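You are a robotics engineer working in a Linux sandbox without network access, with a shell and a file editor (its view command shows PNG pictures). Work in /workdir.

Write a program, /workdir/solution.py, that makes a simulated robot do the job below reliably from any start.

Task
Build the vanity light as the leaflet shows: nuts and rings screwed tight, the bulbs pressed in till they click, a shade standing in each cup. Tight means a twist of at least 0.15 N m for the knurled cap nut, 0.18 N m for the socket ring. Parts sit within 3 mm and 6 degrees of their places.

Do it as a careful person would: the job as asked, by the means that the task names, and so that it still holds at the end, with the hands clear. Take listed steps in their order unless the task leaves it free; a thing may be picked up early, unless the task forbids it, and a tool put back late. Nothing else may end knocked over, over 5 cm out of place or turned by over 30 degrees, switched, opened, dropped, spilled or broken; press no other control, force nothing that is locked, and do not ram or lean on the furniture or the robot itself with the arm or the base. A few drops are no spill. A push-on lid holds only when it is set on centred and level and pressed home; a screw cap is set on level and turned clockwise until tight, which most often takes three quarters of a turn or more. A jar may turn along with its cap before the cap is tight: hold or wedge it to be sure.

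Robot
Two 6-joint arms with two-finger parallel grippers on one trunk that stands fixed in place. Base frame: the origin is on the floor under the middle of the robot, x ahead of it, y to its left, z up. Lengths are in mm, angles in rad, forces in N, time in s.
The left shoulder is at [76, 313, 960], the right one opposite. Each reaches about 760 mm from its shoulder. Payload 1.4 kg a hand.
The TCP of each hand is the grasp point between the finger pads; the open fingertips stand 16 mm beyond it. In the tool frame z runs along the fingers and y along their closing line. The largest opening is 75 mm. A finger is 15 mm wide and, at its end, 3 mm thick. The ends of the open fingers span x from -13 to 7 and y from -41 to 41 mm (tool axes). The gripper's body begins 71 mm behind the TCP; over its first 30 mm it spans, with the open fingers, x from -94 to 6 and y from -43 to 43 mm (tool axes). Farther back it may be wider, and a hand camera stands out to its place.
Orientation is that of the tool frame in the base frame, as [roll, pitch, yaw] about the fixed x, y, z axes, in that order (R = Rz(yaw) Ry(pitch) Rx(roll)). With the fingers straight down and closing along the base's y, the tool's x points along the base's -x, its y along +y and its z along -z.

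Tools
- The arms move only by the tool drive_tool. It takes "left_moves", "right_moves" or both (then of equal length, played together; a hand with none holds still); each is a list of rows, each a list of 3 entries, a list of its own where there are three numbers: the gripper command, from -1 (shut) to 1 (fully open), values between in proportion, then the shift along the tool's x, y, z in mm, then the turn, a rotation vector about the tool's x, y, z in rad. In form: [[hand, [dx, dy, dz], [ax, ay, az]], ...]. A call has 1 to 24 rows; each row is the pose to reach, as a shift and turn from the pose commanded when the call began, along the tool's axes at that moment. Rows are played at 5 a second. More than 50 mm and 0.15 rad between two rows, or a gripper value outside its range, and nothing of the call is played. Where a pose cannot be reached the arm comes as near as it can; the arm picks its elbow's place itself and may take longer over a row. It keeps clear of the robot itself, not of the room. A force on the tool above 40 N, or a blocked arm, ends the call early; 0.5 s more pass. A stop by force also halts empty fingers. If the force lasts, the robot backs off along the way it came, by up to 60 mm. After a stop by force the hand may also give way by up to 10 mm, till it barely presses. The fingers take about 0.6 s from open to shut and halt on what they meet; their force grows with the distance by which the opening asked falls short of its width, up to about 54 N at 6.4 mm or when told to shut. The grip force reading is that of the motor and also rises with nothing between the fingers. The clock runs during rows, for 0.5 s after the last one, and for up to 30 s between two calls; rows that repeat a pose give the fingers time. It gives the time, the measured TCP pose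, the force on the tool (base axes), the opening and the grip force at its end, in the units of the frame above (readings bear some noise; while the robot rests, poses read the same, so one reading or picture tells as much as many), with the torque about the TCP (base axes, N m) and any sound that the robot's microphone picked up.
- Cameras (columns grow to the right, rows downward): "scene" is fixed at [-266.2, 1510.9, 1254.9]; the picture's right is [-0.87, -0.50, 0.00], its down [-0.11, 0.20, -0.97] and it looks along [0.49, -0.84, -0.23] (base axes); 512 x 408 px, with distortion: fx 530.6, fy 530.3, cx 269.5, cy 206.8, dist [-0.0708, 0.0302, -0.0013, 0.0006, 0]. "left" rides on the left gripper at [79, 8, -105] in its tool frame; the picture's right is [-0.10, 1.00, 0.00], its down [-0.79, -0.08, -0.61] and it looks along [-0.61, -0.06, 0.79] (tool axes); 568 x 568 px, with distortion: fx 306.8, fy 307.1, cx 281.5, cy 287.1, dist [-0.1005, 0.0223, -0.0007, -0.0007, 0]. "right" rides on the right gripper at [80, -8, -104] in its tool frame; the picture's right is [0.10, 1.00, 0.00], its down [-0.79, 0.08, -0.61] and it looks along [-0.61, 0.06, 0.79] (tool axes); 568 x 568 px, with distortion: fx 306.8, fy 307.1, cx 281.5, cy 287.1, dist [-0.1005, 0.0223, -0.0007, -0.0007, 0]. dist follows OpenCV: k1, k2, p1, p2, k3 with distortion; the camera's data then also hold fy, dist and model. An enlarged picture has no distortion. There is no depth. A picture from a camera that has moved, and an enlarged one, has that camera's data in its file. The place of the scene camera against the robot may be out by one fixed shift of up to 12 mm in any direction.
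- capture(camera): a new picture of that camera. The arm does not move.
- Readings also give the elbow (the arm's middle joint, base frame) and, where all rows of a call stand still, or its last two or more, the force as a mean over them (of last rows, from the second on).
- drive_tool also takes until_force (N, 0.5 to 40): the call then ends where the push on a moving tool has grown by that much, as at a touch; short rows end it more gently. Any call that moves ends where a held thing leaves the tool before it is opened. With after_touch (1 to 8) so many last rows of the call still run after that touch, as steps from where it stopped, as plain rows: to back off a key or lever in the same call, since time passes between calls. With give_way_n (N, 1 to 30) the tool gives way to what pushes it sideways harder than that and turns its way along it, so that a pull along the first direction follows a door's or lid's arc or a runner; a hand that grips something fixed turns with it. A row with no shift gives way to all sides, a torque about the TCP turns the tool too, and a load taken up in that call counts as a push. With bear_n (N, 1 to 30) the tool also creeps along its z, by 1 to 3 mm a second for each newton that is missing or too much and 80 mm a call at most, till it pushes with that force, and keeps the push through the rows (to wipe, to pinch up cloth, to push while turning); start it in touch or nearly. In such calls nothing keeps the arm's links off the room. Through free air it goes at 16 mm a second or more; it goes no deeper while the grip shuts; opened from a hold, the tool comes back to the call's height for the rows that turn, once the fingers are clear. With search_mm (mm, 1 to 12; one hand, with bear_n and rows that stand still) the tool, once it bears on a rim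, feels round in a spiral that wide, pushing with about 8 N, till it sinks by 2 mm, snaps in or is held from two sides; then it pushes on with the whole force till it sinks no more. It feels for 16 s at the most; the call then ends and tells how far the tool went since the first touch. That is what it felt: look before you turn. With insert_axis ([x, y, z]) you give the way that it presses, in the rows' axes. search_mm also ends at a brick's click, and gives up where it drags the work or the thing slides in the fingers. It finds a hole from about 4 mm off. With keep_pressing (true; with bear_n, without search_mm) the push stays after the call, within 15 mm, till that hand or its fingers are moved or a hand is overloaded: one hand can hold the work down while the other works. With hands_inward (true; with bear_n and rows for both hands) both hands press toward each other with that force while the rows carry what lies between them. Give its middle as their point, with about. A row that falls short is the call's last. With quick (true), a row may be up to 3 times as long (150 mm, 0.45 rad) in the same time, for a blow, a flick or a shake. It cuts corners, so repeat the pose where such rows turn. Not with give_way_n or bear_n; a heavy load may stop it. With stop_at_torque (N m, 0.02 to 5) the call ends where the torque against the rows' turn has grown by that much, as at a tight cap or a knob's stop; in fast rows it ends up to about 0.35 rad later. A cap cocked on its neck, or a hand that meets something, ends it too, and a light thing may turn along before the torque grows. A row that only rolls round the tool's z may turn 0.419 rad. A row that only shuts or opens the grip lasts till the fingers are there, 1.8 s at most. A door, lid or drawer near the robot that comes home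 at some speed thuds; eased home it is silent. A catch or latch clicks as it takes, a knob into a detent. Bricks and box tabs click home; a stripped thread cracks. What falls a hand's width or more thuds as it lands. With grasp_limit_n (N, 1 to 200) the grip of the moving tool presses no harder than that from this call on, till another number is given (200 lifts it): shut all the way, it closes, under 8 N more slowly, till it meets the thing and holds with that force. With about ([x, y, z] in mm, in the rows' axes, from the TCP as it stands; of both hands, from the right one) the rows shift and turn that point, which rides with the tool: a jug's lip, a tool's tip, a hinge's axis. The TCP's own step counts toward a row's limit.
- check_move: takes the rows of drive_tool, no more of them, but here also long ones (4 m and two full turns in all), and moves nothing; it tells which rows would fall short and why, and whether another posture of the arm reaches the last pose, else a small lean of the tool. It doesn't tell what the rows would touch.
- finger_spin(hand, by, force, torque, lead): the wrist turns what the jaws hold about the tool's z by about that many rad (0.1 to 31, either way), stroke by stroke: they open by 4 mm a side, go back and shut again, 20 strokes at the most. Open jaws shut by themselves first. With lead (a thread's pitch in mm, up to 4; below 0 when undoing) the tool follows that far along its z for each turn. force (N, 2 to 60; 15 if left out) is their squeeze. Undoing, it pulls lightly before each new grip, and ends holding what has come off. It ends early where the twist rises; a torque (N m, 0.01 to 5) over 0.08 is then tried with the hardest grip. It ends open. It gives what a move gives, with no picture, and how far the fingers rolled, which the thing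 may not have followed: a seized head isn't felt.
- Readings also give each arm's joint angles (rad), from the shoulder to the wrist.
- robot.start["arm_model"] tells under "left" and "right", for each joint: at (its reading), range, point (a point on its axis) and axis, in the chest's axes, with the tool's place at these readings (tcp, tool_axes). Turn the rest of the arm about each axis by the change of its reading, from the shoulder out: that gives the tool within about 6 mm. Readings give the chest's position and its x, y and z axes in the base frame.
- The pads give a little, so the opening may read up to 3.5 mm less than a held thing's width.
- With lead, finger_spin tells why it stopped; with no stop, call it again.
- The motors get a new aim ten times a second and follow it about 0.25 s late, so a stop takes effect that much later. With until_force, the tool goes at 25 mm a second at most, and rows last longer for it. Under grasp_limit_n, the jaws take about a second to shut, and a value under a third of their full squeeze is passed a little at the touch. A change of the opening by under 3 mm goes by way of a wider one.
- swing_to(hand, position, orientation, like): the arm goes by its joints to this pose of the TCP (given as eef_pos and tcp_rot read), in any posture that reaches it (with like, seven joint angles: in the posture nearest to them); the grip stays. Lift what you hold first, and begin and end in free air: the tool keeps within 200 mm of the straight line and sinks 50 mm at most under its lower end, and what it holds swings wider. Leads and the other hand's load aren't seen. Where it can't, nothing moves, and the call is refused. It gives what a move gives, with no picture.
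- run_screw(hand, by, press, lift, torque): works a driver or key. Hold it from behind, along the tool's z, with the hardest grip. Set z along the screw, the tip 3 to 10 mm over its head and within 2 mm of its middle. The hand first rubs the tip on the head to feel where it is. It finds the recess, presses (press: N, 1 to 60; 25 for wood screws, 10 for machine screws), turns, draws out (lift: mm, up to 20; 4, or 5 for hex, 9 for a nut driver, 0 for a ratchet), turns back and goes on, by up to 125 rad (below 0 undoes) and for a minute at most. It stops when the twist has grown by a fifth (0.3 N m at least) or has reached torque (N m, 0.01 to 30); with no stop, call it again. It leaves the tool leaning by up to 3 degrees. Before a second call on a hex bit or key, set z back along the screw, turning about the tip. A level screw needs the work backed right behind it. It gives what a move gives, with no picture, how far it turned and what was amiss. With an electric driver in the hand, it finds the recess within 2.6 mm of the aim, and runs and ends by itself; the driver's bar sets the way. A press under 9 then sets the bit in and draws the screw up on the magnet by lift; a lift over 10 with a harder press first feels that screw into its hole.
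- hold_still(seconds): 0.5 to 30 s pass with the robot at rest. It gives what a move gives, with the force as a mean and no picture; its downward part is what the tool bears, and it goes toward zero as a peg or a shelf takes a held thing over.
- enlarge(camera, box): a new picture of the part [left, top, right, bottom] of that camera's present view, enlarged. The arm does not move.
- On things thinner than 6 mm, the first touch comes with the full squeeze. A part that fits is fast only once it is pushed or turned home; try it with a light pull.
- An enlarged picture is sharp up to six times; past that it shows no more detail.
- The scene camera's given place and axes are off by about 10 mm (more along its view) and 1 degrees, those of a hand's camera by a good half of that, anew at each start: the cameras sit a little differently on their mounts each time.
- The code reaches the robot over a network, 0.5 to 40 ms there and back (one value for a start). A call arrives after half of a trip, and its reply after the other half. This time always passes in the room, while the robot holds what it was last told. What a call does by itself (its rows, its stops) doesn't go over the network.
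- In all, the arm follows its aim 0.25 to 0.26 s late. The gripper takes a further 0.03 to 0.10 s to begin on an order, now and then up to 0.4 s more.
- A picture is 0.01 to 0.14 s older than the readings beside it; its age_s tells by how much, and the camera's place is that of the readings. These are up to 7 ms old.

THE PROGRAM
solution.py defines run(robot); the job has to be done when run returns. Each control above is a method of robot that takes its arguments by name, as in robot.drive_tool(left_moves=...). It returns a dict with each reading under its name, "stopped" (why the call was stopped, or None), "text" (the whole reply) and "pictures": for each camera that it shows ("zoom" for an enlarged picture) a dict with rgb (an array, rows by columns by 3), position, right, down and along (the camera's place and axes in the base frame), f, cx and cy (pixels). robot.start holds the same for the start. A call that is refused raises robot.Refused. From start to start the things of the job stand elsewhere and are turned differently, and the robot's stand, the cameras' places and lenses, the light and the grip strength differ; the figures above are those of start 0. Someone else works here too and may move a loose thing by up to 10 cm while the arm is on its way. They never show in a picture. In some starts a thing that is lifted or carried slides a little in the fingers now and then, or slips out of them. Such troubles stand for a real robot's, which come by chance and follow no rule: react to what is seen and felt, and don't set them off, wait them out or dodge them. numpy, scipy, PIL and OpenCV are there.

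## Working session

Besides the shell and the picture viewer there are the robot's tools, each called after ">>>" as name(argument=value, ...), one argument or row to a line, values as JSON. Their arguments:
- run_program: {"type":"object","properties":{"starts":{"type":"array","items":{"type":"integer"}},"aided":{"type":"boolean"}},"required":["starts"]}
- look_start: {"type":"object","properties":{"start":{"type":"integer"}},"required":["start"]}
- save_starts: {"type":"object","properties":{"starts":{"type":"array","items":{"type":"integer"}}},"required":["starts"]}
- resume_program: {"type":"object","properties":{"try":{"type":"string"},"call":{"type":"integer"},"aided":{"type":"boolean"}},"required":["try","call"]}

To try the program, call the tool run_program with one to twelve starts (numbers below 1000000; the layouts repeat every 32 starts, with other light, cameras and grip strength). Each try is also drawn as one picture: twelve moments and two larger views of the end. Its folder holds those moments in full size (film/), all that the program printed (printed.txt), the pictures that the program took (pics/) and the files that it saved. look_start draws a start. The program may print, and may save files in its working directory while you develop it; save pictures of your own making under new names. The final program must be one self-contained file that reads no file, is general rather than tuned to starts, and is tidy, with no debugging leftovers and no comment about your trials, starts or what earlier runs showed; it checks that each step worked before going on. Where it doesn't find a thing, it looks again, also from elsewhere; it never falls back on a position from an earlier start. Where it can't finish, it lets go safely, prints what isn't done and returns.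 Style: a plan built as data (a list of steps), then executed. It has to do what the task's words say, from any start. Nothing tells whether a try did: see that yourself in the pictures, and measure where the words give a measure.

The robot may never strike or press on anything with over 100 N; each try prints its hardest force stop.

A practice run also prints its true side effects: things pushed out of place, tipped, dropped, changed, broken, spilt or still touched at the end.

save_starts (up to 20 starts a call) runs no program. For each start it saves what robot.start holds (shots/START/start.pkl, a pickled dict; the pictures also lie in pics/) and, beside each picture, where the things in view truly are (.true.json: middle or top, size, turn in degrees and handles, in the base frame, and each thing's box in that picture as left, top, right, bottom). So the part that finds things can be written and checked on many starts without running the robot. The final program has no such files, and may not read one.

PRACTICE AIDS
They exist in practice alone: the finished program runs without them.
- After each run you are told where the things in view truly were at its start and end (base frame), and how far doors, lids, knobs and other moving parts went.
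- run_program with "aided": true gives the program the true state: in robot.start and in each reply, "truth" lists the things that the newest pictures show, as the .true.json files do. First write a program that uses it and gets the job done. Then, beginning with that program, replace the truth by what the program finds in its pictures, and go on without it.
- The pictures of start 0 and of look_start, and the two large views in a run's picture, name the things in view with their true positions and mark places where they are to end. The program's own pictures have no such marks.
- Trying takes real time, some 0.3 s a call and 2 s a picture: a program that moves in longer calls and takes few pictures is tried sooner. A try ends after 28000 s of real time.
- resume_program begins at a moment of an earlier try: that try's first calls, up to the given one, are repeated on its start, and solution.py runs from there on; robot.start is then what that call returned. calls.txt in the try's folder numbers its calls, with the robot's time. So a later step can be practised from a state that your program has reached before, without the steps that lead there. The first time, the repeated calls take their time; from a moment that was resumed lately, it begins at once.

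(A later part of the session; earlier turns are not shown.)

>>> run_program(
  starts=[218,223,227,230,231,233,234,236,238,245],
)

```text
start 218: the program ran to its end; ended at 2031 s after 942 calls; force stops 0; side effects: none; picture: runs/057_start218/film.png
truly, at the start (base frame, mm): cover bar middle [363.0, 28.0, 744.0], turned -89.0 degrees; stem sleeve middle [441.0, 226.0, 750.0], turned 167.0 degrees; shade cup middle [418.0, 323.0, 748.0], turned -80.0 degrees; opal shade middle [452.0, -199.0, 782.0], turned 110.0 degrees; stem sleeve middle [689.0, 329.0, 750.0], turned -24.0 degrees; shade cup middle [507.0, 304.0, 748.0], turned 161.0 degrees; opal shade middle [559.0, -215.0, 782.0], turned -180.0 degrees; stem sleeve middle [536.0, 104.0, 750.0], turned -153.0 degrees; shade cup middle [605.0, 315.0, 748.0], turned -93.0 degrees; opal shade middle [679.0, -266.0, 782.0], turned -78.0 degrees; knurled cap nut middle [443.0, -56.0, 749.0], turned 162.0 degrees; knurled cap nut middle [444.0, -2.0, 749.0], turned 142.0 degrees; socket ring middle [378.0, -248.0, 753.0], turned -23.0 degrees; capsule bulb middle [339.0, 301.0, 766.0], turned 38.0 degrees; socket ring middle [427.0, -119.0, 753.0], turned -84.0 degrees; capsule bulb middle [464.0, 126.0, 766.0], turned 82.0 degrees
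truly, at the end (base frame, mm): cover bar middle [590.0, 21.0, 774.0], turned -90.0 degrees; stem sleeve middle [590.0, -90.0, 789.0], turned 136.0 degrees; shade cup middle [589.0, 131.0, 807.0], turned -171.0 degrees; opal shade middle [590.0, 131.0, 845.0], turned 142.0 degrees; stem sleeve middle [590.0, 21.0, 789.0], turned -45.0 degrees; shade cup middle [589.0, 20.0, 807.0], turned 99.0 degrees; opal shade middle [589.0, -90.0, 845.0], turned -158.0 degrees; stem sleeve middle [590.0, 130.0, 789.0], turned -163.0 degrees; shade cup middle [589.0, -90.0, 807.0], turned -96.0 degrees; opal shade middle [589.0, 21.0, 845.0], turned -47.0 degrees; knurled cap nut middle [590.0, 75.0, 788.0], turned 177.0 degrees; knurled cap nut middle [590.0, -35.0, 788.0], turned 112.0 degrees; socket ring middle [590.0, -90.0, 816.0], turned -143.0 degrees; capsule bulb middle [590.0, -90.0, 848.0], turned -91.0 degrees
put on the ring at -110 mm: the ring is not where it should be
The lamp is built.

start 223: the program ran to its end; ended at 2615 s after 1206 calls; force stops 0; side effects: none; picture: runs/057_start223/film.png
truly, at the start (base frame, mm): cover bar middle [373.0, 33.0, 744.0], turned -89.0 degrees; stem sleeve middle [629.0, 355.0, 750.0], turned 107.0 degrees; shade cup middle [408.0, 263.0, 748.0], turned -89.0 degrees; opal shade middle [398.0, -202.0, 782.0], turned 95.0 degrees; stem sleeve middle [496.0, 213.0, 750.0], turned 25.0 degrees; shade cup middle [520.0, 352.0, 748.0], turned 49.0 degrees; opal shade middle [538.0, -181.0, 782.0], turned -77.0 degrees; stem sleeve middle [710.0, 337.0, 750.0], turned -171.0 degrees; shade cup middle [369.0, 362.0, 748.0], turned -57.0 degrees; opal shade middle [731.0, -199.0, 782.0], turned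 104.0 degrees; knurled cap nut middle [531.0, 265.0, 749.0], turned -96.0 degrees; knurled cap nut middle [446.0, 2.0, 749.0], turned -49.0 degrees; socket ring middle [451.0, -137.0, 753.0], turned 109.0 degrees; capsule bulb middle [533.0, 30.0, 766.0], turned -106.0 degrees; socket ring middle [453.0, 131.0, 753.0], turned 56.0 degrees; capsule bulb middle [591.0, -165.0, 766.0], turned -178.0 degrees
truly, at the end (base frame, mm): cover bar middle [590.0, 70.0, 774.0], turned -90.0 degrees; stem sleeve middle [590.0, 180.0, 789.0], turned 104.0 degrees; shade cup middle [590.0, -40.0, 807.0], turned -90.0 degrees; opal shade middle [588.0, 180.0, 845.0], turned 143.0 degrees; stem sleeve middle [590.0, 70.0, 789.0], turned 25.0 degrees; shade cup middle [589.0, 70.0, 807.0], turned 28.0 degrees; opal shade middle [590.0, -40.0, 845.0], turned -68.0 degrees; stem sleeve middle [590.0, -40.0, 789.0], turned 148.0 degrees; shade cup middle [589.0, 180.0, 807.0], turned -8.0 degrees; opal shade middle [589.0, 71.0, 845.0], turned 133.0 degrees; knurled cap nut middle [590.0, 125.0, 788.0], turned -122.0 degrees; knurled cap nut middle [590.0, 15.0, 788.0], turned -80.0 degrees; socket ring middle [590.0, -40.0, 816.0], turned 21.0 degrees; capsule bulb middle [590.0, -40.0, 848.0], turned 87.0 degrees
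put on the sleeve at -110 mm: the sleeve is not where it should be
put on the bulb at +0 mm: the bulb is not where it should be
put on the bulb at +110 mm: no bulb is in sight
The lamp is built.

start 227: the program ran to its end; ended at 2145 s after 957 calls; force stops 0; side effects: none; picture: runs/057_start227/film.png
truly, at the start (base frame, mm): cover bar middle [368.0, 14.0, 744.0], turned -87.0 degrees; stem sleeve middle [503.0, 117.0, 750.0], turned 64.0 degrees; shade cup middle [401.0, 312.0, 748.0], turned -80.0 degrees; opal shade middle [368.0, -206.0, 782.0], turned -130.0 degrees; stem sleeve middle [442.0, 121.0, 750.0], turned 5.0 degrees; shade cup middle [506.0, 192.0, 748.0], turned -146.0 degrees; opal shade middle [473.0, -256.0, 782.0], turned 137.0 degrees; stem sleeve middle [555.0, 266.0, 750.0], turned 162.0 degrees; shade cup middle [685.0, 299.0, 748.0], turned -140.0 degrees; opal shade middle [587.0, -258.0, 782.0], turned 42.0 degrees; knurled cap nut middle [530.0, -20.0, 749.0], turned 139.0 degrees; knurled cap nut middle [671.0, -292.0, 749.0], turned -147.0 degrees; socket ring middle [443.0, -62.0, 753.0], turned -29.0 degrees; capsule bulb middle [632.0, -77.0, 766.0], turned -83.0 degrees; socket ring middle [546.0, -177.0, 753.0], turned 168.0 degrees; capsule bulb middle [430.0, -188.0, 766.0], turned 149.0 degrees
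truly, at the end (base frame, mm): cover bar middle [590.0, 21.0, 774.0], turned -90.0 degrees; stem sleeve middle [590.0, 130.0, 789.0], turned 123.0 degrees; shade cup middle [589.0, 131.0, 807.0], turned -170.0 degrees; opal shade middle [590.0, 130.0, 845.0], turned -92.0 degrees; stem sleeve middle [590.0, -90.0, 789.0], turned -45.0 degrees; shade cup middle [590.0, -91.0, 807.0], turned 175.0 degrees; opal shade middle [589.0, 20.0, 845.0], turned 158.0 degrees; stem sleeve middle [590.0, 20.0, 789.0], turned 133.0 degrees; shade cup middle [589.0, 20.0, 807.0], turned -170.0 degrees; opal shade middle [589.0, -91.0, 845.0], turned 64.0 degrees; knurled cap nut middle [590.0, 75.0, 788.0], turned 107.0 degrees; knurled cap nut middle [590.0, -35.0, 788.0], turned 178.0 degrees; capsule bulb middle [590.0, -90.0, 848.0], turned -92.0 degrees; socket ring middle [590.0, -90.0, 816.0], turned -177.0 degrees
put on the cup at +0 mm: the cup is not where it should be
The lamp is built.

start 230: the program ran to its end; ended at 1887 s after 855 calls; force stops 0; side effects: none; picture: runs/057_start230/film.png
truly, at the start (base frame, mm): cover bar middle [320.0, 18.0, 744.0], turned -92.0 degrees; stem sleeve middle [421.0, 198.0, 750.0], turned 55.0 degrees; shade cup middle [411.0, 294.0, 748.0], turned -81.0 degrees; opal shade middle [334.0, -223.0, 782.0], turned -55.0 degrees; stem sleeve middle [279.0, 282.0, 750.0], turned 109.0 degrees; shade cup middle [689.0, 299.0, 748.0], turned 118.0 degrees; opal shade middle [485.0, -270.0, 782.0], turned -76.0 degrees; stem sleeve middle [486.0, 0.0, 750.0], turned 26.0 degrees; shade cup middle [590.0, 293.0, 748.0], turned -81.0 degrees; opal shade middle [567.0, -254.0, 782.0], turned 15.0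 degrees; knurled cap nut middle [402.0, 108.0, 749.0], turned -177.0 degrees; knurled cap nut middle [407.0, -251.0, 749.0], turned -170.0 degrees; socket ring middle [425.0, -204.0, 753.0], turned 2.0 degrees; capsule bulb middle [507.0, 233.0, 766.0], turned 138.0 degrees; socket ring middle [454.0, -105.0, 753.0], turned 84.0 degrees; capsule bulb middle [326.0, 241.0, 766.0], turned -7.0 degrees
truly, at the end (base frame, mm): cover bar middle [540.0, 21.0, 774.0], turned -90.0 degrees; stem sleeve middle [540.0, 130.0, 789.0], turned 5.0 degrees; shade cup middle [539.0, 130.0, 807.0], turned -160.0 degrees; opal shade middle [538.0, 132.0, 845.0], turned -10.0 degrees; stem sleeve middle [541.0, -90.0, 789.0], turned 71.0 degrees; shade cup middle [540.0, -89.0, 807.0], turned 119.0 degrees; opal shade middle [539.0, -89.0, 845.0], turned -76.0 degrees; stem sleeve middle [540.0, 20.0, 789.0], turned 4.0 degrees; shade cup middle [539.0, 20.0, 807.0], turned -111.0 degrees; opal shade middle [539.0, 21.0, 845.0], turned 75.0 degrees; knurled cap nut middle [540.0, 75.0, 788.0], turned 144.0 degrees; knurled cap nut middle [540.0, -35.0, 788.0], turned 122.0 degrees; socket ring middle [540.0, -90.0, 816.0], turned 70.0 degrees; capsule bulb middle [540.0, -90.0, 848.0], turned -86.0 degrees; capsule bulb middle [540.0, 130.0, 848.0], turned -83.0 degrees
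put on the ring at -110 mm: the shade is not where it should be
The lamp is built.

start 231: the program ran to its end; ended at 1870 s after 823 calls; force stops 0; side effects: none; picture: runs/057_start231/film.png
truly, at the start (base frame, mm): cover bar middle [362.0, -94.0, 744.0], turned -91.0 degrees; stem sleeve middle [488.0, 120.0, 750.0], turned 16.0 degrees; shade cup middle [483.0, 199.0, 748.0], turned -75.0 degrees; opal shade middle [437.0, -401.0, 782.0], turned -23.0 degrees; stem sleeve middle [538.0, -11.0, 750.0], turned 102.0 degrees; shade cup middle [585.0, 182.0, 748.0], turned 116.0 degrees; opal shade middle [539.0, -348.0, 782.0], turned -103.0 degrees; stem sleeve middle [429.0, -103.0, 750.0], turned -87.0 degrees; shade cup middle [752.0, 201.0, 748.0], turned 22.0 degrees; opal shade middle [452.0, -250.0, 782.0], turned -102.0 degrees; knurled cap nut middle [437.0, 64.0, 749.0], turned -51.0 degrees; knurled cap nut middle [428.0, -312.0, 749.0], turned -113.0 degrees; socket ring middle [433.0, -41.0, 753.0], turned -102.0 degrees; capsule bulb middle [549.0, -166.0, 766.0], turned -112.0 degrees; socket ring middle [352.0, -341.0, 753.0], turned -35.0 degrees; capsule bulb middle [530.0, -102.0, 766.0], turned -112.0 degrees
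truly, at the end (base frame, mm): cover bar middle [590.0, -81.0, 774.0], turned -90.0 degrees; stem sleeve middle [590.0, -80.0, 789.0], turned -15.0 degrees; shade cup middle [589.0, -190.0, 807.0], turned -126.0 degrees; opal shade middle [589.0, -190.0, 845.0], turned -53.0 degrees; stem sleeve middle [590.0, -190.0, 789.0], turned 92.0 degrees; shade cup middle [589.0, -80.0, 807.0], turned 125.0 degrees; opal shade middle [590.0, -80.0, 845.0], turned -84.0 degrees; stem sleeve middle [590.0, 30.0, 789.0], turned -47.0 degrees; shade cup middle [589.0, 29.0, 807.0], turned 31.0 degrees; opal shade middle [589.0, 30.0, 845.0], turned -82.0 degrees; knurled cap nut middle [590.0, -25.0, 788.0], turned -100.0 degrees; knurled cap nut middle [590.0, -135.0, 788.0], turned -149.0 degrees; socket ring middle [590.0, -190.0, 816.0], turned -113.0 degrees; capsule bulb middle [590.0, -190.0, 848.0], turned -91.0 degrees
The lamp is built.

start 233: the program ran to its end; ended at 3358 s after 1492 calls; force stops 0; side effects: none; picture: runs/057_start233/film.png
truly, at the start (base frame, mm): cover bar middle [369.0, -19.0, 744.0], turned -88.0 degrees; stem sleeve middle [362.0, 201.0, 750.0], turned 179.0 degrees; shade cup middle [435.0, 238.0, 748.0], turned 87.0 degrees; opal shade middle [489.0, -228.0, 782.0], turned -6.0 degrees; stem sleeve middle [454.0, 146.0, 750.0], turned -116.0 degrees; shade cup middle [523.0, 249.0, 748.0], turned -82.0 degrees; opal shade middle [536.0, -304.0, 782.0], turned 120.0 degrees; stem sleeve middle [447.0, -51.0, 750.0], turned -29.0 degrees; shade cup middle [627.0, 245.0, 748.0], turned 92.0 degrees; opal shade middle [613.0, -264.0, 782.0], turned -86.0 degrees; knurled cap nut middle [433.0, 13.0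, 749.0], turned 116.0 degrees; knurled cap nut middle [680.0, -300.0, 749.0], turned -47.0 degrees; socket ring middle [458.0, -308.0, 753.0], turned 3.0 degrees; capsule bulb middle [456.0, 64.0, 766.0], turned -91.0 degrees; socket ring middle [463.0, -155.0, 753.0], turned 8.0 degrees; capsule bulb middle [614.0, 179.0, 766.0], turned -80.0 degrees
truly, at the end (base frame, mm): cover bar middle [591.0, -31.0, 774.0], turned -90.0 degrees; stem sleeve middle [590.0, -140.0, 789.0], turned 128.0 degrees; shade cup middle [589.0, -29.0, 807.0], turned 127.0 degrees; opal shade middle [588.0, 81.0, 845.0], turned 24.0 degrees; stem sleeve middle [590.0, -30.0, 789.0], turned -126.0 degrees; shade cup middle [589.0, 80.0, 807.0], turned -102.0 degrees; opal shade middle [591.0, -140.0, 845.0], turned 139.0 degrees; stem sleeve middle [590.0, 80.0, 789.0], turned 173.0 degrees; shade cup middle [591.0, -140.0, 807.0], turned 101.0 degrees; opal shade middle [589.0, -30.0, 845.0], turned -66.0 degrees; knurled cap nut middle [590.0, -85.0, 788.0], turned 78.0 degrees; knurled cap nut middle [590.0, 25.0, 788.0], turned -100.0 degrees; socket ring middle [590.0, -140.0, 816.0], turned -42.0 degrees; capsule bulb middle [590.0, -140.0, 848.0], turned 86.0 degrees
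put on the sleeve at -110 mm: the sleeve is not where it should be
put on the cup at +0 mm: the bulb is not where it should be
put on the bulb at +110 mm: no bulb is in sight
put on the bulb at +110 mm: no bulb is in sight
put on the bulb at +110 mm: no bulb is in sight
put on the bulb at +110 mm: no bulb is in sight
The lamp is built.

start 234: the program ran to its end; ended at 1957 s after 913 calls; force stops 1, the hardest at 40 N; side effects: none; picture: runs/057_start234/film.png
truly, at the start (base frame, mm): cover bar middle [327.0, -79.0, 744.0], turned -91.0 degrees; stem sleeve middle [386.0, 127.0, 750.0], turned -71.0 degrees; shade cup middle [445.0, 191.0, 748.0], turned -88.0 degrees; opal shade middle [329.0, -374.0, 782.0], turned -126.0 degrees; stem sleeve middle [334.0, 189.0, 750.0], turned -82.0 degrees; shade cup middle [543.0, 197.0, 748.0], turned -131.0 degrees; opal shade middle [442.0, -272.0, 782.0], turned -166.0 degrees; stem sleeve middle [308.0, 124.0, 750.0], turned 82.0 degrees; shade cup middle [472.0, 31.0, 748.0], turned -110.0 degrees; opal shade middle [571.0, -366.0, 782.0], turned -23.0 degrees; knurled cap nut middle [306.0, 237.0, 749.0], turned 80.0 degrees; knurled cap nut middle [405.0, 20.0, 749.0], turned 105.0 degrees; socket ring middle [496.0, -378.0, 753.0], turned -61.0 degrees; capsule bulb middle [492.0, -40.0, 766.0], turned -61.0 degrees; socket ring middle [444.0, -196.0, 753.0], turned 49.0 degrees; capsule bulb middle [563.0, 111.0, 766.0], turned -80.0 degrees
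truly, at the end (base frame, mm): cover bar middle [541.0, -81.0, 774.0], turned -90.0 degrees; stem sleeve middle [540.0, -80.0, 789.0], turned -91.0 degrees; shade cup middle [540.0, -81.0, 807.0], turned -107.0 degrees; opal shade middle [540.0, -190.0, 845.0], turned 175.0 degrees; stem sleeve middle [540.0, 30.0, 789.0], turned -116.0 degrees; shade cup middle [539.0, 30.0, 807.0], turned -170.0 degrees; opal shade middle [539.0, -80.0, 845.0], turned 163.0 degrees; stem sleeve middle [539.0, -190.0, 789.0], turned 32.0 degrees; shade cup middle [540.0, -190.0, 807.0], turned -127.0 degrees; opal shade middle [540.0, 31.0, 845.0], turned 25.0 degrees; knurled cap nut middle [540.0, -135.0, 788.0], turned 85.0 degrees; knurled cap nut middle [540.0, -25.0, 788.0], turned 39.0 degrees; socket ring middle [540.0, -190.0, 816.0], turned -46.0 degrees; capsule bulb middle [540.0, -80.0, 848.0], turned -89.0 degrees; socket ring middle [540.0, -80.0, 816.0], turned 84.0 degrees; capsule bulb middle [540.0, 30.0, 848.0], turned -83.0 degrees
put on the nut at -55 mm: the right arm was stopped: stopped in row 17 (right hand): the force on the tool passed its limit at 40 N (the readings are from after the stop); the commanded pose is now the measured one
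put on the cup at -110 mm: the cup is not where it should be
The lamp is built.

start 236: the program ran to its end; ended at 1924 s after 818 calls; force stops 0; side effects: none; picture: runs/057_start236/film.png
truly, at the start (base frame, mm): cover bar middle [309.0, -40.0, 744.0], turned -89.0 degrees; stem sleeve middle [676.0, 221.0, 750.0], turned -105.0 degrees; shade cup middle [377.0, 246.0, 748.0], turned -51.0 degrees; opal shade middle [377.0, -289.0, 782.0], turned 173.0 degrees; stem sleeve middle [472.0, 82.0, 750.0], turned -23.0 degrees; shade cup middle [478.0, 236.0, 748.0], turned 114.0 degrees; opal shade middle [449.0, -164.0, 782.0], turned -9.0 degrees; stem sleeve middle [343.0, 164.0, 750.0], turned -76.0 degrees; shade cup middle [575.0, 248.0, 748.0], turned -98.0 degrees; opal shade middle [511.0, -298.0, 782.0], turned 178.0 degrees; knurled cap nut middle [475.0, 161.0, 749.0], turned -67.0 degrees; knurled cap nut middle [371.0, 55.0, 749.0], turned 69.0 degrees; socket ring middle [696.0, -296.0, 753.0], turned -134.0 degrees; capsule bulb middle [584.0, -16.0, 766.0], turned -170.0 degrees; socket ring middle [406.0, 113.0, 753.0], turned -117.0 degrees; capsule bulb middle [436.0, -243.0, 766.0], turned 160.0 degrees
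truly, at the end (base frame, mm): cover bar middle [540.0, -31.0, 774.0], turned -90.0 degrees; stem sleeve middle [539.0, -30.0, 789.0], turned -96.0 degrees; shade cup middle [539.0, -140.0, 807.0], turned -101.0 degrees; opal shade middle [540.0, -29.0, 845.0], turned -158.0 degrees; stem sleeve middle [540.0, 80.0, 789.0], turned -13.0 degrees; shade cup middle [540.0, 80.0, 807.0], turned 74.0 degrees; opal shade middle [539.0, 80.0, 845.0], turned 21.0 degrees; stem sleeve middle [540.0, -140.0, 789.0], turned -117.0 degrees; shade cup middle [539.0, -29.0, 807.0], turned -128.0 degrees; opal shade middle [538.0, -140.0, 845.0], turned -162.0 degrees; knurled cap nut middle [540.0, 25.0, 788.0], turned -77.0 degrees; knurled cap nut middle [540.0, -85.0, 788.0], turned 24.0 degrees; capsule bulb middle [540.0, 80.0, 848.0], turned -85.0 degrees; socket ring middle [540.0, -140.0, 816.0], turned -160.0 degrees; capsule bulb middle [540.0, -140.0, 848.0], turned -92.0 degrees
The lamp is built.

start 238: the program ran to its end; ended at 2537 s after 1171 calls; force stops 0; side effects: none; picture: runs/057_start238/film.png
truly, at the start (base frame, mm): cover bar middle [424.0, -3.0, 744.0], turned -90.0 degrees; stem sleeve middle [566.0, 180.0, 750.0], turned 12.0 degrees; shade cup middle [414.0, 260.0, 748.0], turned 41.0 degrees; opal shade middle [544.0, -197.0, 782.0], turned -22.0 degrees; stem sleeve middle [492.0, -124.0, 750.0], turned -36.0 degrees; shade cup middle [633.0, 252.0, 748.0], turned 169.0 degrees; opal shade middle [770.0, -302.0, 782.0], turned 87.0 degrees; stem sleeve middle [496.0, 73.0, 750.0], turned -99.0 degrees; shade cup middle [741.0, 241.0, 748.0], turned 120.0 degrees; opal shade middle [635.0, -258.0, 782.0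], turned -13.0 degrees; knurled cap nut middle [490.0, 293.0, 749.0], turned -106.0 degrees; knurled cap nut middle [480.0, -260.0, 749.0], turned -109.0 degrees; socket ring middle [571.0, -333.0, 753.0], turned 11.0 degrees; capsule bulb middle [497.0, -49.0, 766.0], turned 142.0 degrees; socket ring middle [537.0, -279.0, 753.0], turned -13.0 degrees; capsule bulb middle [444.0, -329.0, 766.0], turned 115.0 degrees
truly, at the end (base frame, mm): cover bar middle [641.0, -31.0, 774.0], turned -90.0 degrees; stem sleeve middle [640.0, 80.0, 789.0], turned 3.0 degrees; shade cup middle [639.0, -140.0, 807.0], turned -11.0 degrees; opal shade middle [639.0, 80.0, 845.0], turned 8.0 degrees; stem sleeve middle [639.0, -140.0, 789.0], turned -37.0 degrees; shade cup middle [639.0, 80.0, 807.0], turned 177.0 degrees; opal shade middle [639.0, -30.0, 845.0], turned 96.0 degrees; stem sleeve middle [641.0, -30.0, 789.0], turned -119.0 degrees; shade cup middle [639.0, -30.0, 807.0], turned 136.0 degrees; opal shade middle [639.0, -140.0, 845.0], turned 6.0 degrees; knurled cap nut middle [640.0, 25.0, 788.0], turned -171.0 degrees; knurled cap nut middle [640.0, -85.0, 788.0], turned -70.0 degrees; capsule bulb middle [640.0, -140.0, 848.0], turned 88.0 degrees; socket ring middle [640.0, -140.0, 816.0], turned -23.0 degrees
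put on the ring at -110 mm: the left arm was stopped: out of reach
put on the bulb at +0 mm: the fingers missed the bulb
The lamp is built.

start 245: the program ran to its end; ended at 1693 s after 738 calls; force stops 0; side effects: none; picture: runs/057_start245/film.png
truly, at the start (base frame, mm): cover bar middle [278.0, -130.0, 744.0], turned -90.0 degrees; stem sleeve middle [248.0, 172.0, 750.0], turned 158.0 degrees; shade cup middle [328.0, 115.0, 748.0], turned -63.0 degrees; opal shade middle [339.0, -418.0, 782.0], turned -98.0 degrees; stem sleeve middle [353.0, 39.0, 750.0], turned -116.0 degrees; shade cup middle [432.0, 117.0, 748.0], turned -15.0 degrees; opal shade middle [490.0, -448.0, 782.0], turned 97.0 degrees; stem sleeve middle [557.0, 204.0, 750.0], turned 90.0 degrees; shade cup middle [571.0, 137.0, 748.0], turned -111.0 degrees; opal shade middle [567.0, -436.0, 782.0], turned -56.0 degrees; knurled cap nut middle [350.0, -234.0, 749.0], turned -147.0 degrees; knurled cap nut middle [528.0, -323.0, 749.0], turned 125.0 degrees; socket ring middle [383.0, -315.0, 753.0], turned 130.0 degrees; capsule bulb middle [606.0, -371.0, 766.0], turned -156.0 degrees; socket ring middle [344.0, -129.0, 753.0], turned -21.0 degrees; capsule bulb middle [423.0, -418.0, 766.0], turned -145.0 degrees
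truly, at the end (base frame, mm): cover bar middle [490.0, -131.0, 774.0], turned -90.0 degrees; stem sleeve middle [489.0, -240.0, 789.0], turned 88.0 degrees; shade cup middle [489.0, -240.0, 807.0], turned -111.0 degrees; opal shade middle [489.0, -239.0, 845.0], turned 2.0 degrees; stem sleeve middle [490.0, -130.0, 789.0], turned -145.0 degrees; shade cup middle [489.0, -131.0, 807.0], turned -44.0 degrees; opal shade middle [488.0, -131.0, 845.0], turned 138.0 degrees; stem sleeve middle [490.0, -20.0, 789.0], turned 60.0 degrees; shade cup middle [490.0, -19.0, 807.0], turned -131.0 degrees; opal shade middle [489.0, -21.0, 845.0], turned -15.0 degrees; knurled cap nut middle [490.0, -185.0, 788.0], turned -155.0 degrees; knurled cap nut middle [490.0, -75.0, 788.0], turned 167.0 degrees; socket ring middle [490.0, -240.0, 816.0], turned 123.0 degrees; capsule bulb middle [490.0, -240.0, 848.0], turned 96.0 degrees; socket ring middle [490.0, -20.0, 816.0], turned -22.0 degrees; capsule bulb middle [490.0, -130.0, 848.0], turned -93.0 degrees
The lamp is built.
```

```bash
cd /workdir/runs; grep -H ">> home\|>> turns\|>> seat" 04[1-7]_start*/log.txt | awk '/>> home/{h=$0} />> turns/{print h; print $0; t=1; next} />> seat/{if(t){print $0; t=0}}' | sed -E 's/_start/ /; s/\/log.txt: *[0-9]+ +[0-9.]+ +>>//; s/BEL.*//; s/\[[^]]*\] *\[[^]]*\] TRUE/TRUE/' | paste - - - | cut -c1-260 | tail -70
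```

```text
041 101 home 4 TRUE [ 0.  0.] foot 81 tilt 0 yaw 91 	041 101 turns [ 0.12  0.23  0.07] 	041 101 seat [ 0.08 -0.26 -0.27]  TRUE [ 0.  0.] foot 81 tilt 0 yaw 87 
041 101 home 4 TRUE [ 0.  0.] foot 81 tilt 0 yaw 87 	041 101 turns [ 0.17  0.31  0.09] 	041 101 seat [-0.03 -0.06  0.29]  TRUE [ 0.  0.] foot 81 tilt 0 yaw 87 
041 101 home 4 TRUE [   0. -110.] foot 81 tilt 1 yaw 87 	041 101 turns [ 1.1  0.5  inf] 	041 101 seat [ 0.7   0.31  0.08]  TRUE [   0. -110.] foot 81 tilt 0 yaw 95 
041 103 home 4 TRUE [-60. -22.] foot 0 tilt 0 yaw -112 	041 103 turns [ 0.41  0.93  0.21] 	041 103 seat [ 0.32 -0.24  0.37]  TRUE [-60. -22.] foot 0 tilt 0 yaw -112 
041 103 home 4 TRUE [-60. -22.] foot 0 tilt 0 yaw -112 	041 103 turns [ 0.7  0.4  1.7] 	041 103 seat [-0.02 -0.25  0.33]  TRUE [   0.  110.] foot 81 tilt 0 yaw -85 
041 103 home 4 TRUE [   0. -110.] foot 81 tilt 1 yaw -89 	041 103 turns [ 0.13  0.23  0.11] 	041 103 seat [ 0.09 -0.12  0.42]  TRUE [   0. -110.] foot 81 tilt 0 yaw -94 
041 104 home 4 TRUE [-65. 102.] foot -2 tilt 90 yaw 157 	041 104 turns [ 0.43  0.89  0.24] 	041 104 seat [-0.28 -0.01  0.51]  TRUE [-65. 102.] foot -2 tilt 90 yaw 157 
041 104 home 4 TRUE [-65. 102.] foot -2 tilt 90 yaw 157 	041 104 turns [ 0.3   0.14  0.62] 	041 104 seat [-0.73  0.79  0.41]  TRUE [   0.  110.] foot 81 tilt 0 yaw 97 
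041 104 home 4 TRUE [   0. -110.] foot 81 tilt 0 yaw -90 	041 104 turns [ 0.24  0.39  0.15] 	041 104 seat [ 0.23 -0.29  0.39]  TRUE [   0. -110.] foot 81 tilt 0 yaw -92 
041 106 home 4 TRUE [ 0.  0.] foot 81 tilt 1 yaw -92 	041 106 turns [ 0.14  0.19  0.26] 	041 106 seat [-0.14 -0.15  0.09]  TRUE [ 0.  0.] foot 81 tilt 0 yaw -88 
041 106 home 4 TRUE [ 0.  0.] foot 81 tilt 0 yaw -88 	041 106 turns [ 0.18  0.2   0.28] 	041 106 seat [-0.46 -0.18  0.43]  TRUE [ 0.  0.] foot 81 tilt 0 yaw -88 
041 106 home 6 TRUE [   0. -109.] foot 81 tilt 1 yaw -100 	041 106 turns [ 0.28  0.18  0.44] 	041 106 seat [ 0.29  0.08  0.12]  TRUE [   0. -110.] foot 81 tilt 0 yaw -91 
041 107 home 4 TRUE [ 0.  0.] foot 81 tilt 0 yaw 90 	041 107 turns [ 0.18  0.27  0.12] 	041 107 seat [ 0.11 -0.37  0.31]  TRUE [ 0.  0.] foot 81 tilt 0 yaw 87 
041 107 home 4 TRUE [   0.  110.] foot 81 tilt 1 yaw -90 	041 107 turns [ 0.25  0.14  0.47] 	041 107 seat [-0.32 -0.21  0.3 ]  TRUE [   0.  110.] foot 81 tilt 0 yaw -87 
041 107 home 4 TRUE [ 0.  0.] foot 81 tilt 0 yaw 87 	041 107 turns [ 0.16  0.21  0.13] 	041 107 seat [ 0.2  -0.74  1.  ]  TRUE [ 0.  0.] foot 81 tilt 0 yaw 87 
041 108 home 4 TRUE [-159.  -23.] foot 0 tilt 0 yaw -123 	041 108 turns [ 0.7   1.49  0.43] 	041 108 seat [ 0.16 -0.3   0.38]  TRUE [-159.  -23.] foot 0 tilt 0 yaw -123 
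041 108 home 4 TRUE [   0.  110.] foot 81 tilt 0 yaw -88 	041 108 turns [ 0.13  0.08  0.23] 	041 108 seat [-0.63 -0.38 -0.23]  TRUE [   0.  110.] foot 81 tilt 0 yaw -83 
041 108 home 4 TRUE [   0. -110.] foot 81 tilt 0 yaw -91 	041 108 turns [ 0.25  0.37  0.17] 	041 108 seat [ 0.08 -0.61  0.51]  TRUE [   0. -110.] foot 81 tilt 0 yaw -92 
041 97 home 4 TRUE [ 0.  0.] foot 81 tilt 0 yaw -88 	041 97 turns [ 0.14  0.27  0.07] 	041 97 seat [ 0.29 -0.26  0.28]  TRUE [ 0.  0.] foot 81 tilt 0 yaw -92 
041 97 home 4 TRUE [ 0.  0.] foot 81 tilt 0 yaw -92 	041 97 turns [ 0.29  0.41  0.21] 	041 97 seat [ 0.24 -0.65  1.09]  TRUE [ 0.  0.] foot 81 tilt 0 yaw -92 
041 97 home 4 TRUE [   0. -110.] foot 81 tilt 1 yaw 89 	041 97 turns [ 0.23  0.38  0.14] 	041 97 seat [ 0.23 -0.26  0.48]  TRUE [   0. -110.] foot 81 tilt 0 yaw 88 
041 98 home 4 TRUE [ 0.  1.] foot 81 tilt 1 yaw -93 	041 98 turns [ 0.22  0.16  0.45] 	041 98 seat [-0.24 -0.21 -0.01]  TRUE [ 0.  0.] foot 81 tilt 0 yaw -84 
041 98 home 4 TRUE [   0.  110.] foot 81 tilt 0 yaw -92 	041 98 turns [ 0.07  0.14  0.14] 	041 98 seat [-0.1  -0.24  0.02]  TRUE [   0.  110.] foot 81 tilt 0 yaw -90 
041 98 home 4 TRUE [ 0.  0.] foot 81 tilt 0 yaw -84 	041 98 turns [ 0.27  0.16  0.48] 	041 98 seat [ 0.21 -0.21  0.45]  TRUE [ 0.  0.] foot 81 tilt 0 yaw -84 
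041 99 home 4 TRUE [-111. -146.] foot 0 tilt 0 yaw -84 	041 99 turns [ 0.48  0.26  1.18] 	041 99 seat [-0.22 -0.19  0.2 ]  TRUE [-111. -146.] foot 0 tilt 0 yaw -84 
041 99 home 4 TRUE [   0.  110.] foot 81 tilt 0 yaw -90 	041 99 turns [ 0.59  2.68  0.29] 	041 99 seat [-0.32 -0.11  0.15]  TRUE [   0.  110.] foot 81 tilt 0 yaw -93 
041 99 home 4 TRUE [   0. -110.] foot 81 tilt 0 yaw -87 	041 99 turns [ 0.43  1.1   0.23] 	041 99 seat [ 0.02 -0.5   0.23]  TRUE [   0. -110.] foot 81 tilt 0 yaw -91 
046 109 home 4 TRUE [   0. -236.] foot 0 tilt 0 yaw -21 	046 109 turns [ 0.12  0.22  0.11] 	046 109 seat [-0.26 -0.21  0.31]  TRUE [   0. -236.] foot 0 tilt 0 yaw -21 
046 109 home 4 TRUE [   0.  110.] foot 81 tilt 0 yaw 89 	046 109 turns [ 0.15  0.07  0.31] 	046 109 seat [ 0.1  -0.15  0.12]  TRUE [   0.  110.] foot 81 tilt 0 yaw 94 
046 109 home 4 TRUE [   0. -110.] foot 81 tilt 1 yaw -91 	046 109 turns [ 0.54  0.28  1.41] 	046 109 seat [-0.09 -0.35  0.38]  TRUE [   0. -110.] foot 81 tilt 0 yaw -85 
046 111 home 4 TRUE [ 0.  0.] foot 81 tilt 0 yaw 88 	046 111 turns [ 0.2   0.09  0.41] 	046 111 seat [-0.3   0.54  0.03]  TRUE [ 0.  0.] foot 81 tilt 0 yaw 93 
046 111 home 4 TRUE [   0.  110.] foot 81 tilt 0 yaw 89 	046 111 turns [ 0.19  0.11  0.33] 	046 111 seat [-0.31 -0.23  0.43]  TRUE [   0.  110.] foot 81 tilt 0 yaw 96 
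046 111 home 4 TRUE [ 0.  0.] foot 81 tilt 0 yaw 93 	046 111 turns [ 0.59  1.23  0.34] 	046 111 seat [ 0.56 -0.38  0.57]  TRUE [ 0.  0.] foot 81 tilt 0 yaw 93 
046 129 home 4 TRUE [ 0.  0.] foot 81 tilt 0 yaw -90 	046 129 turns [ 0.11  0.22  0.07] 	046 129 seat [ 0.15 -0.27  0.24]  TRUE [ 0.  0.] foot 81 tilt 0 yaw -92 
046 129 home 4 TRUE [ 0.  0.] foot 81 tilt 0 yaw -92 	046 129 turns [ 0.37  0.26  0.55] 	046 129 seat [-1.19 -0.03  1.25]  TRUE [ 0.  0.] foot 81 tilt 0 yaw -92 
046 129 home 4 TRUE [   0. -110.] foot 81 tilt 0 yaw 89 	046 129 turns [ 0.22  0.36  0.13] 	046 129 seat [ 0.31 -0.33  0.54]  TRUE [   0. -110.] foot 81 tilt 0 yaw 88 
046 130 home 4 TRUE [ 0.  0.] foot 81 tilt 1 yaw -91 	046 130 turns [ 0.16  0.21  0.3 ] 	046 130 seat [-0.36 -0.04  0.12]  TRUE [ 0.  0.] foot 81 tilt 0 yaw -89 
046 130 home 4 TRUE [   0.  110.] foot 81 tilt 0 yaw -92 	046 130 turns [ 0.07  0.15  0.14] 	046 130 seat [-0.17  0.23  0.09]  TRUE [   0.  110.] foot 81 tilt 0 yaw -90 
046 130 home 4 TRUE [ 0.  0.] foot 81 tilt 0 yaw -89 	046 130 turns [ 0.68  0.36  2.64] 	046 130 seat [-0.25 -0.38  0.44]  TRUE [ 0.  0.] foot 81 tilt 0 yaw -89 
046 132 home 4 TRUE [ 0.  0.] foot 81 tilt 0 yaw -90 	046 132 turns [ 0.22  0.37  0.14] 	046 132 seat [ 0.08 -0.39  0.31]  TRUE [ 0.  0.] foot 81 tilt 0 yaw -93 
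046 132 home 4 TRUE [ 0.  0.] foot 81 tilt 0 yaw -93 	046 132 turns [ 0.12  0.06  0.23] 	046 132 seat [-0.    0.02  0.05]  TRUE [ 0.  0.] foot 81 tilt 0 yaw -93 
046 132 home 4 TRUE [   0. -110.] foot 81 tilt 0 yaw 90 	046 132 turns [ 0.09  0.15  0.08] 	046 132 seat [-0.01 -0.47  0.42]  TRUE [   0. -110.] foot 81 tilt 0 yaw 86 
046 132 home 4 TRUE [   0. -110.] foot 81 tilt 0 yaw 90 	046 133 turns [ 0.13  0.23  0.07] 	046 133 seat [ 0.28 -0.42  0.34]  TRUE [ 0.  0.] foot 81 tilt 0 yaw 88 
046 133 home 4 TRUE [ 0.  0.] foot 81 tilt 0 yaw 88 	046 133 turns [ 0.87   inf  0.4 ] 	046 133 seat [-0.14 -0.4   0.34]  TRUE [ 0.  0.] foot 81 tilt 0 yaw 88 
046 133 home 4 TRUE [ 0.  0.] foot 81 tilt 0 yaw 88 	046 133 turns [ 0.89  0.44   inf] 	046 133 seat [ 0.32 -0.24 -0.02]  TRUE [   0. -110.] foot 81 tilt 0 yaw 97 
046 136 home 6 TRUE [ 0.  0.] foot 81 tilt 0 yaw -79 	046 136 turns [ 0.93   inf  0.4 ] 	046 136 seat [-0.14  0.43  0.  ]  TRUE [ 0.  0.] foot 81 tilt 0 yaw -84 
046 136 home 6 TRUE [ 0.  0.] foot 81 tilt 0 yaw -79 	046 136 turns [ 0.18  0.08  0.37] 	046 136 seat [-0.29  0.85  0.36]  TRUE [   0.  110.] foot 81 tilt 0 yaw 96 
046 136 home 4 TRUE [ 0.  0.] foot 81 tilt 0 yaw -84 	046 136 turns [ 0.19  0.3   0.15] 	046 136 seat [ 0.15 -0.56  0.38]  TRUE [ 0.  0.] foot 81 tilt 0 yaw -84 
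046 136 home 4 TRUE [ 0.  0.] foot 81 tilt 0 yaw -84 	046 139 turns [ 0.25  0.38  0.17] 	046 139 seat [ 0.38 -0.56  0.37]  TRUE [ 0.  0.] foot 81 tilt 0 yaw 87 
046 139 home 4 TRUE [   0.  110.] foot 81 tilt 1 yaw -89 	046 139 turns [ 0.24  0.13  0.45] 	046 139 seat [-0.38 -0.16  0.36]  TRUE [   0.  110.] foot 81 tilt 0 yaw -85 
046 139 home 4 TRUE [ 0.  0.] foot 81 tilt 0 yaw 87 	046 139 turns [ 0.25  0.33  0.19] 	046 139 seat [ 0.23 -0.64  0.81]  TRUE [ 0.  0.] foot 81 tilt 0 yaw 87 
046 160 home 4 TRUE [ 0.  0.] foot 81 tilt 0 yaw -93 	046 160 turns [ 0.35  0.17  0.86] 	046 160 seat [-0.    0.01 -0.01]  TRUE [ 0.  0.] foot 81 tilt 0 yaw -89 
046 160 home 4 TRUE [ 0.  0.] foot 81 tilt 0 yaw -89 	046 160 turns [ 0.17  0.09  0.31] 	046 160 seat [-0.03  0.03  0.16]  TRUE [ 0.  0.] foot 81 tilt 0 yaw -89 
046 160 home 4 TRUE [   0. -110.] foot 81 tilt 0 yaw 91 	046 160 turns [  inf  0.72   inf] 	046 160 seat [ 0.02 -0.55  0.11]  TRUE [   0. -110.] foot 81 tilt 0 yaw 96 
046 206 home 4 TRUE [-1. -1.] foot 81 tilt 2 yaw 93 	046 206 turns [ 0.25  0.81  0.25] 	046 206 seat [-0.12  0.11  0.19]  TRUE [ 0.  0.] foot 81 tilt 0 yaw 97 
046 206 home 4 TRUE [ 0.  0.] foot 81 tilt 0 yaw 97 	046 206 turns [ 0.22  0.21  0.42] 	046 206 seat [-0.07 -0.18  0.18]  TRUE [ 0.  0.] foot 81 tilt 0 yaw 97 
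046 206 home 4 TRUE [   0. -110.] foot 81 tilt 0 yaw 94 	046 206 turns [ 0.53  1.44  0.27] 	046 206 seat [-0.09 -0.13  0.15]  TRUE [   0. -110.] foot 81 tilt 0 yaw 93 
047 136 home 4 TRUE [ 0.  0.] foot 81 tilt 0 yaw -84 	047 136 turns [ 2.8   1.42   inf] 	047 136 seat [-0.3   0.09  0.52]  TRUE [ 0.  0.] foot 81 tilt 0 yaw -84 
```

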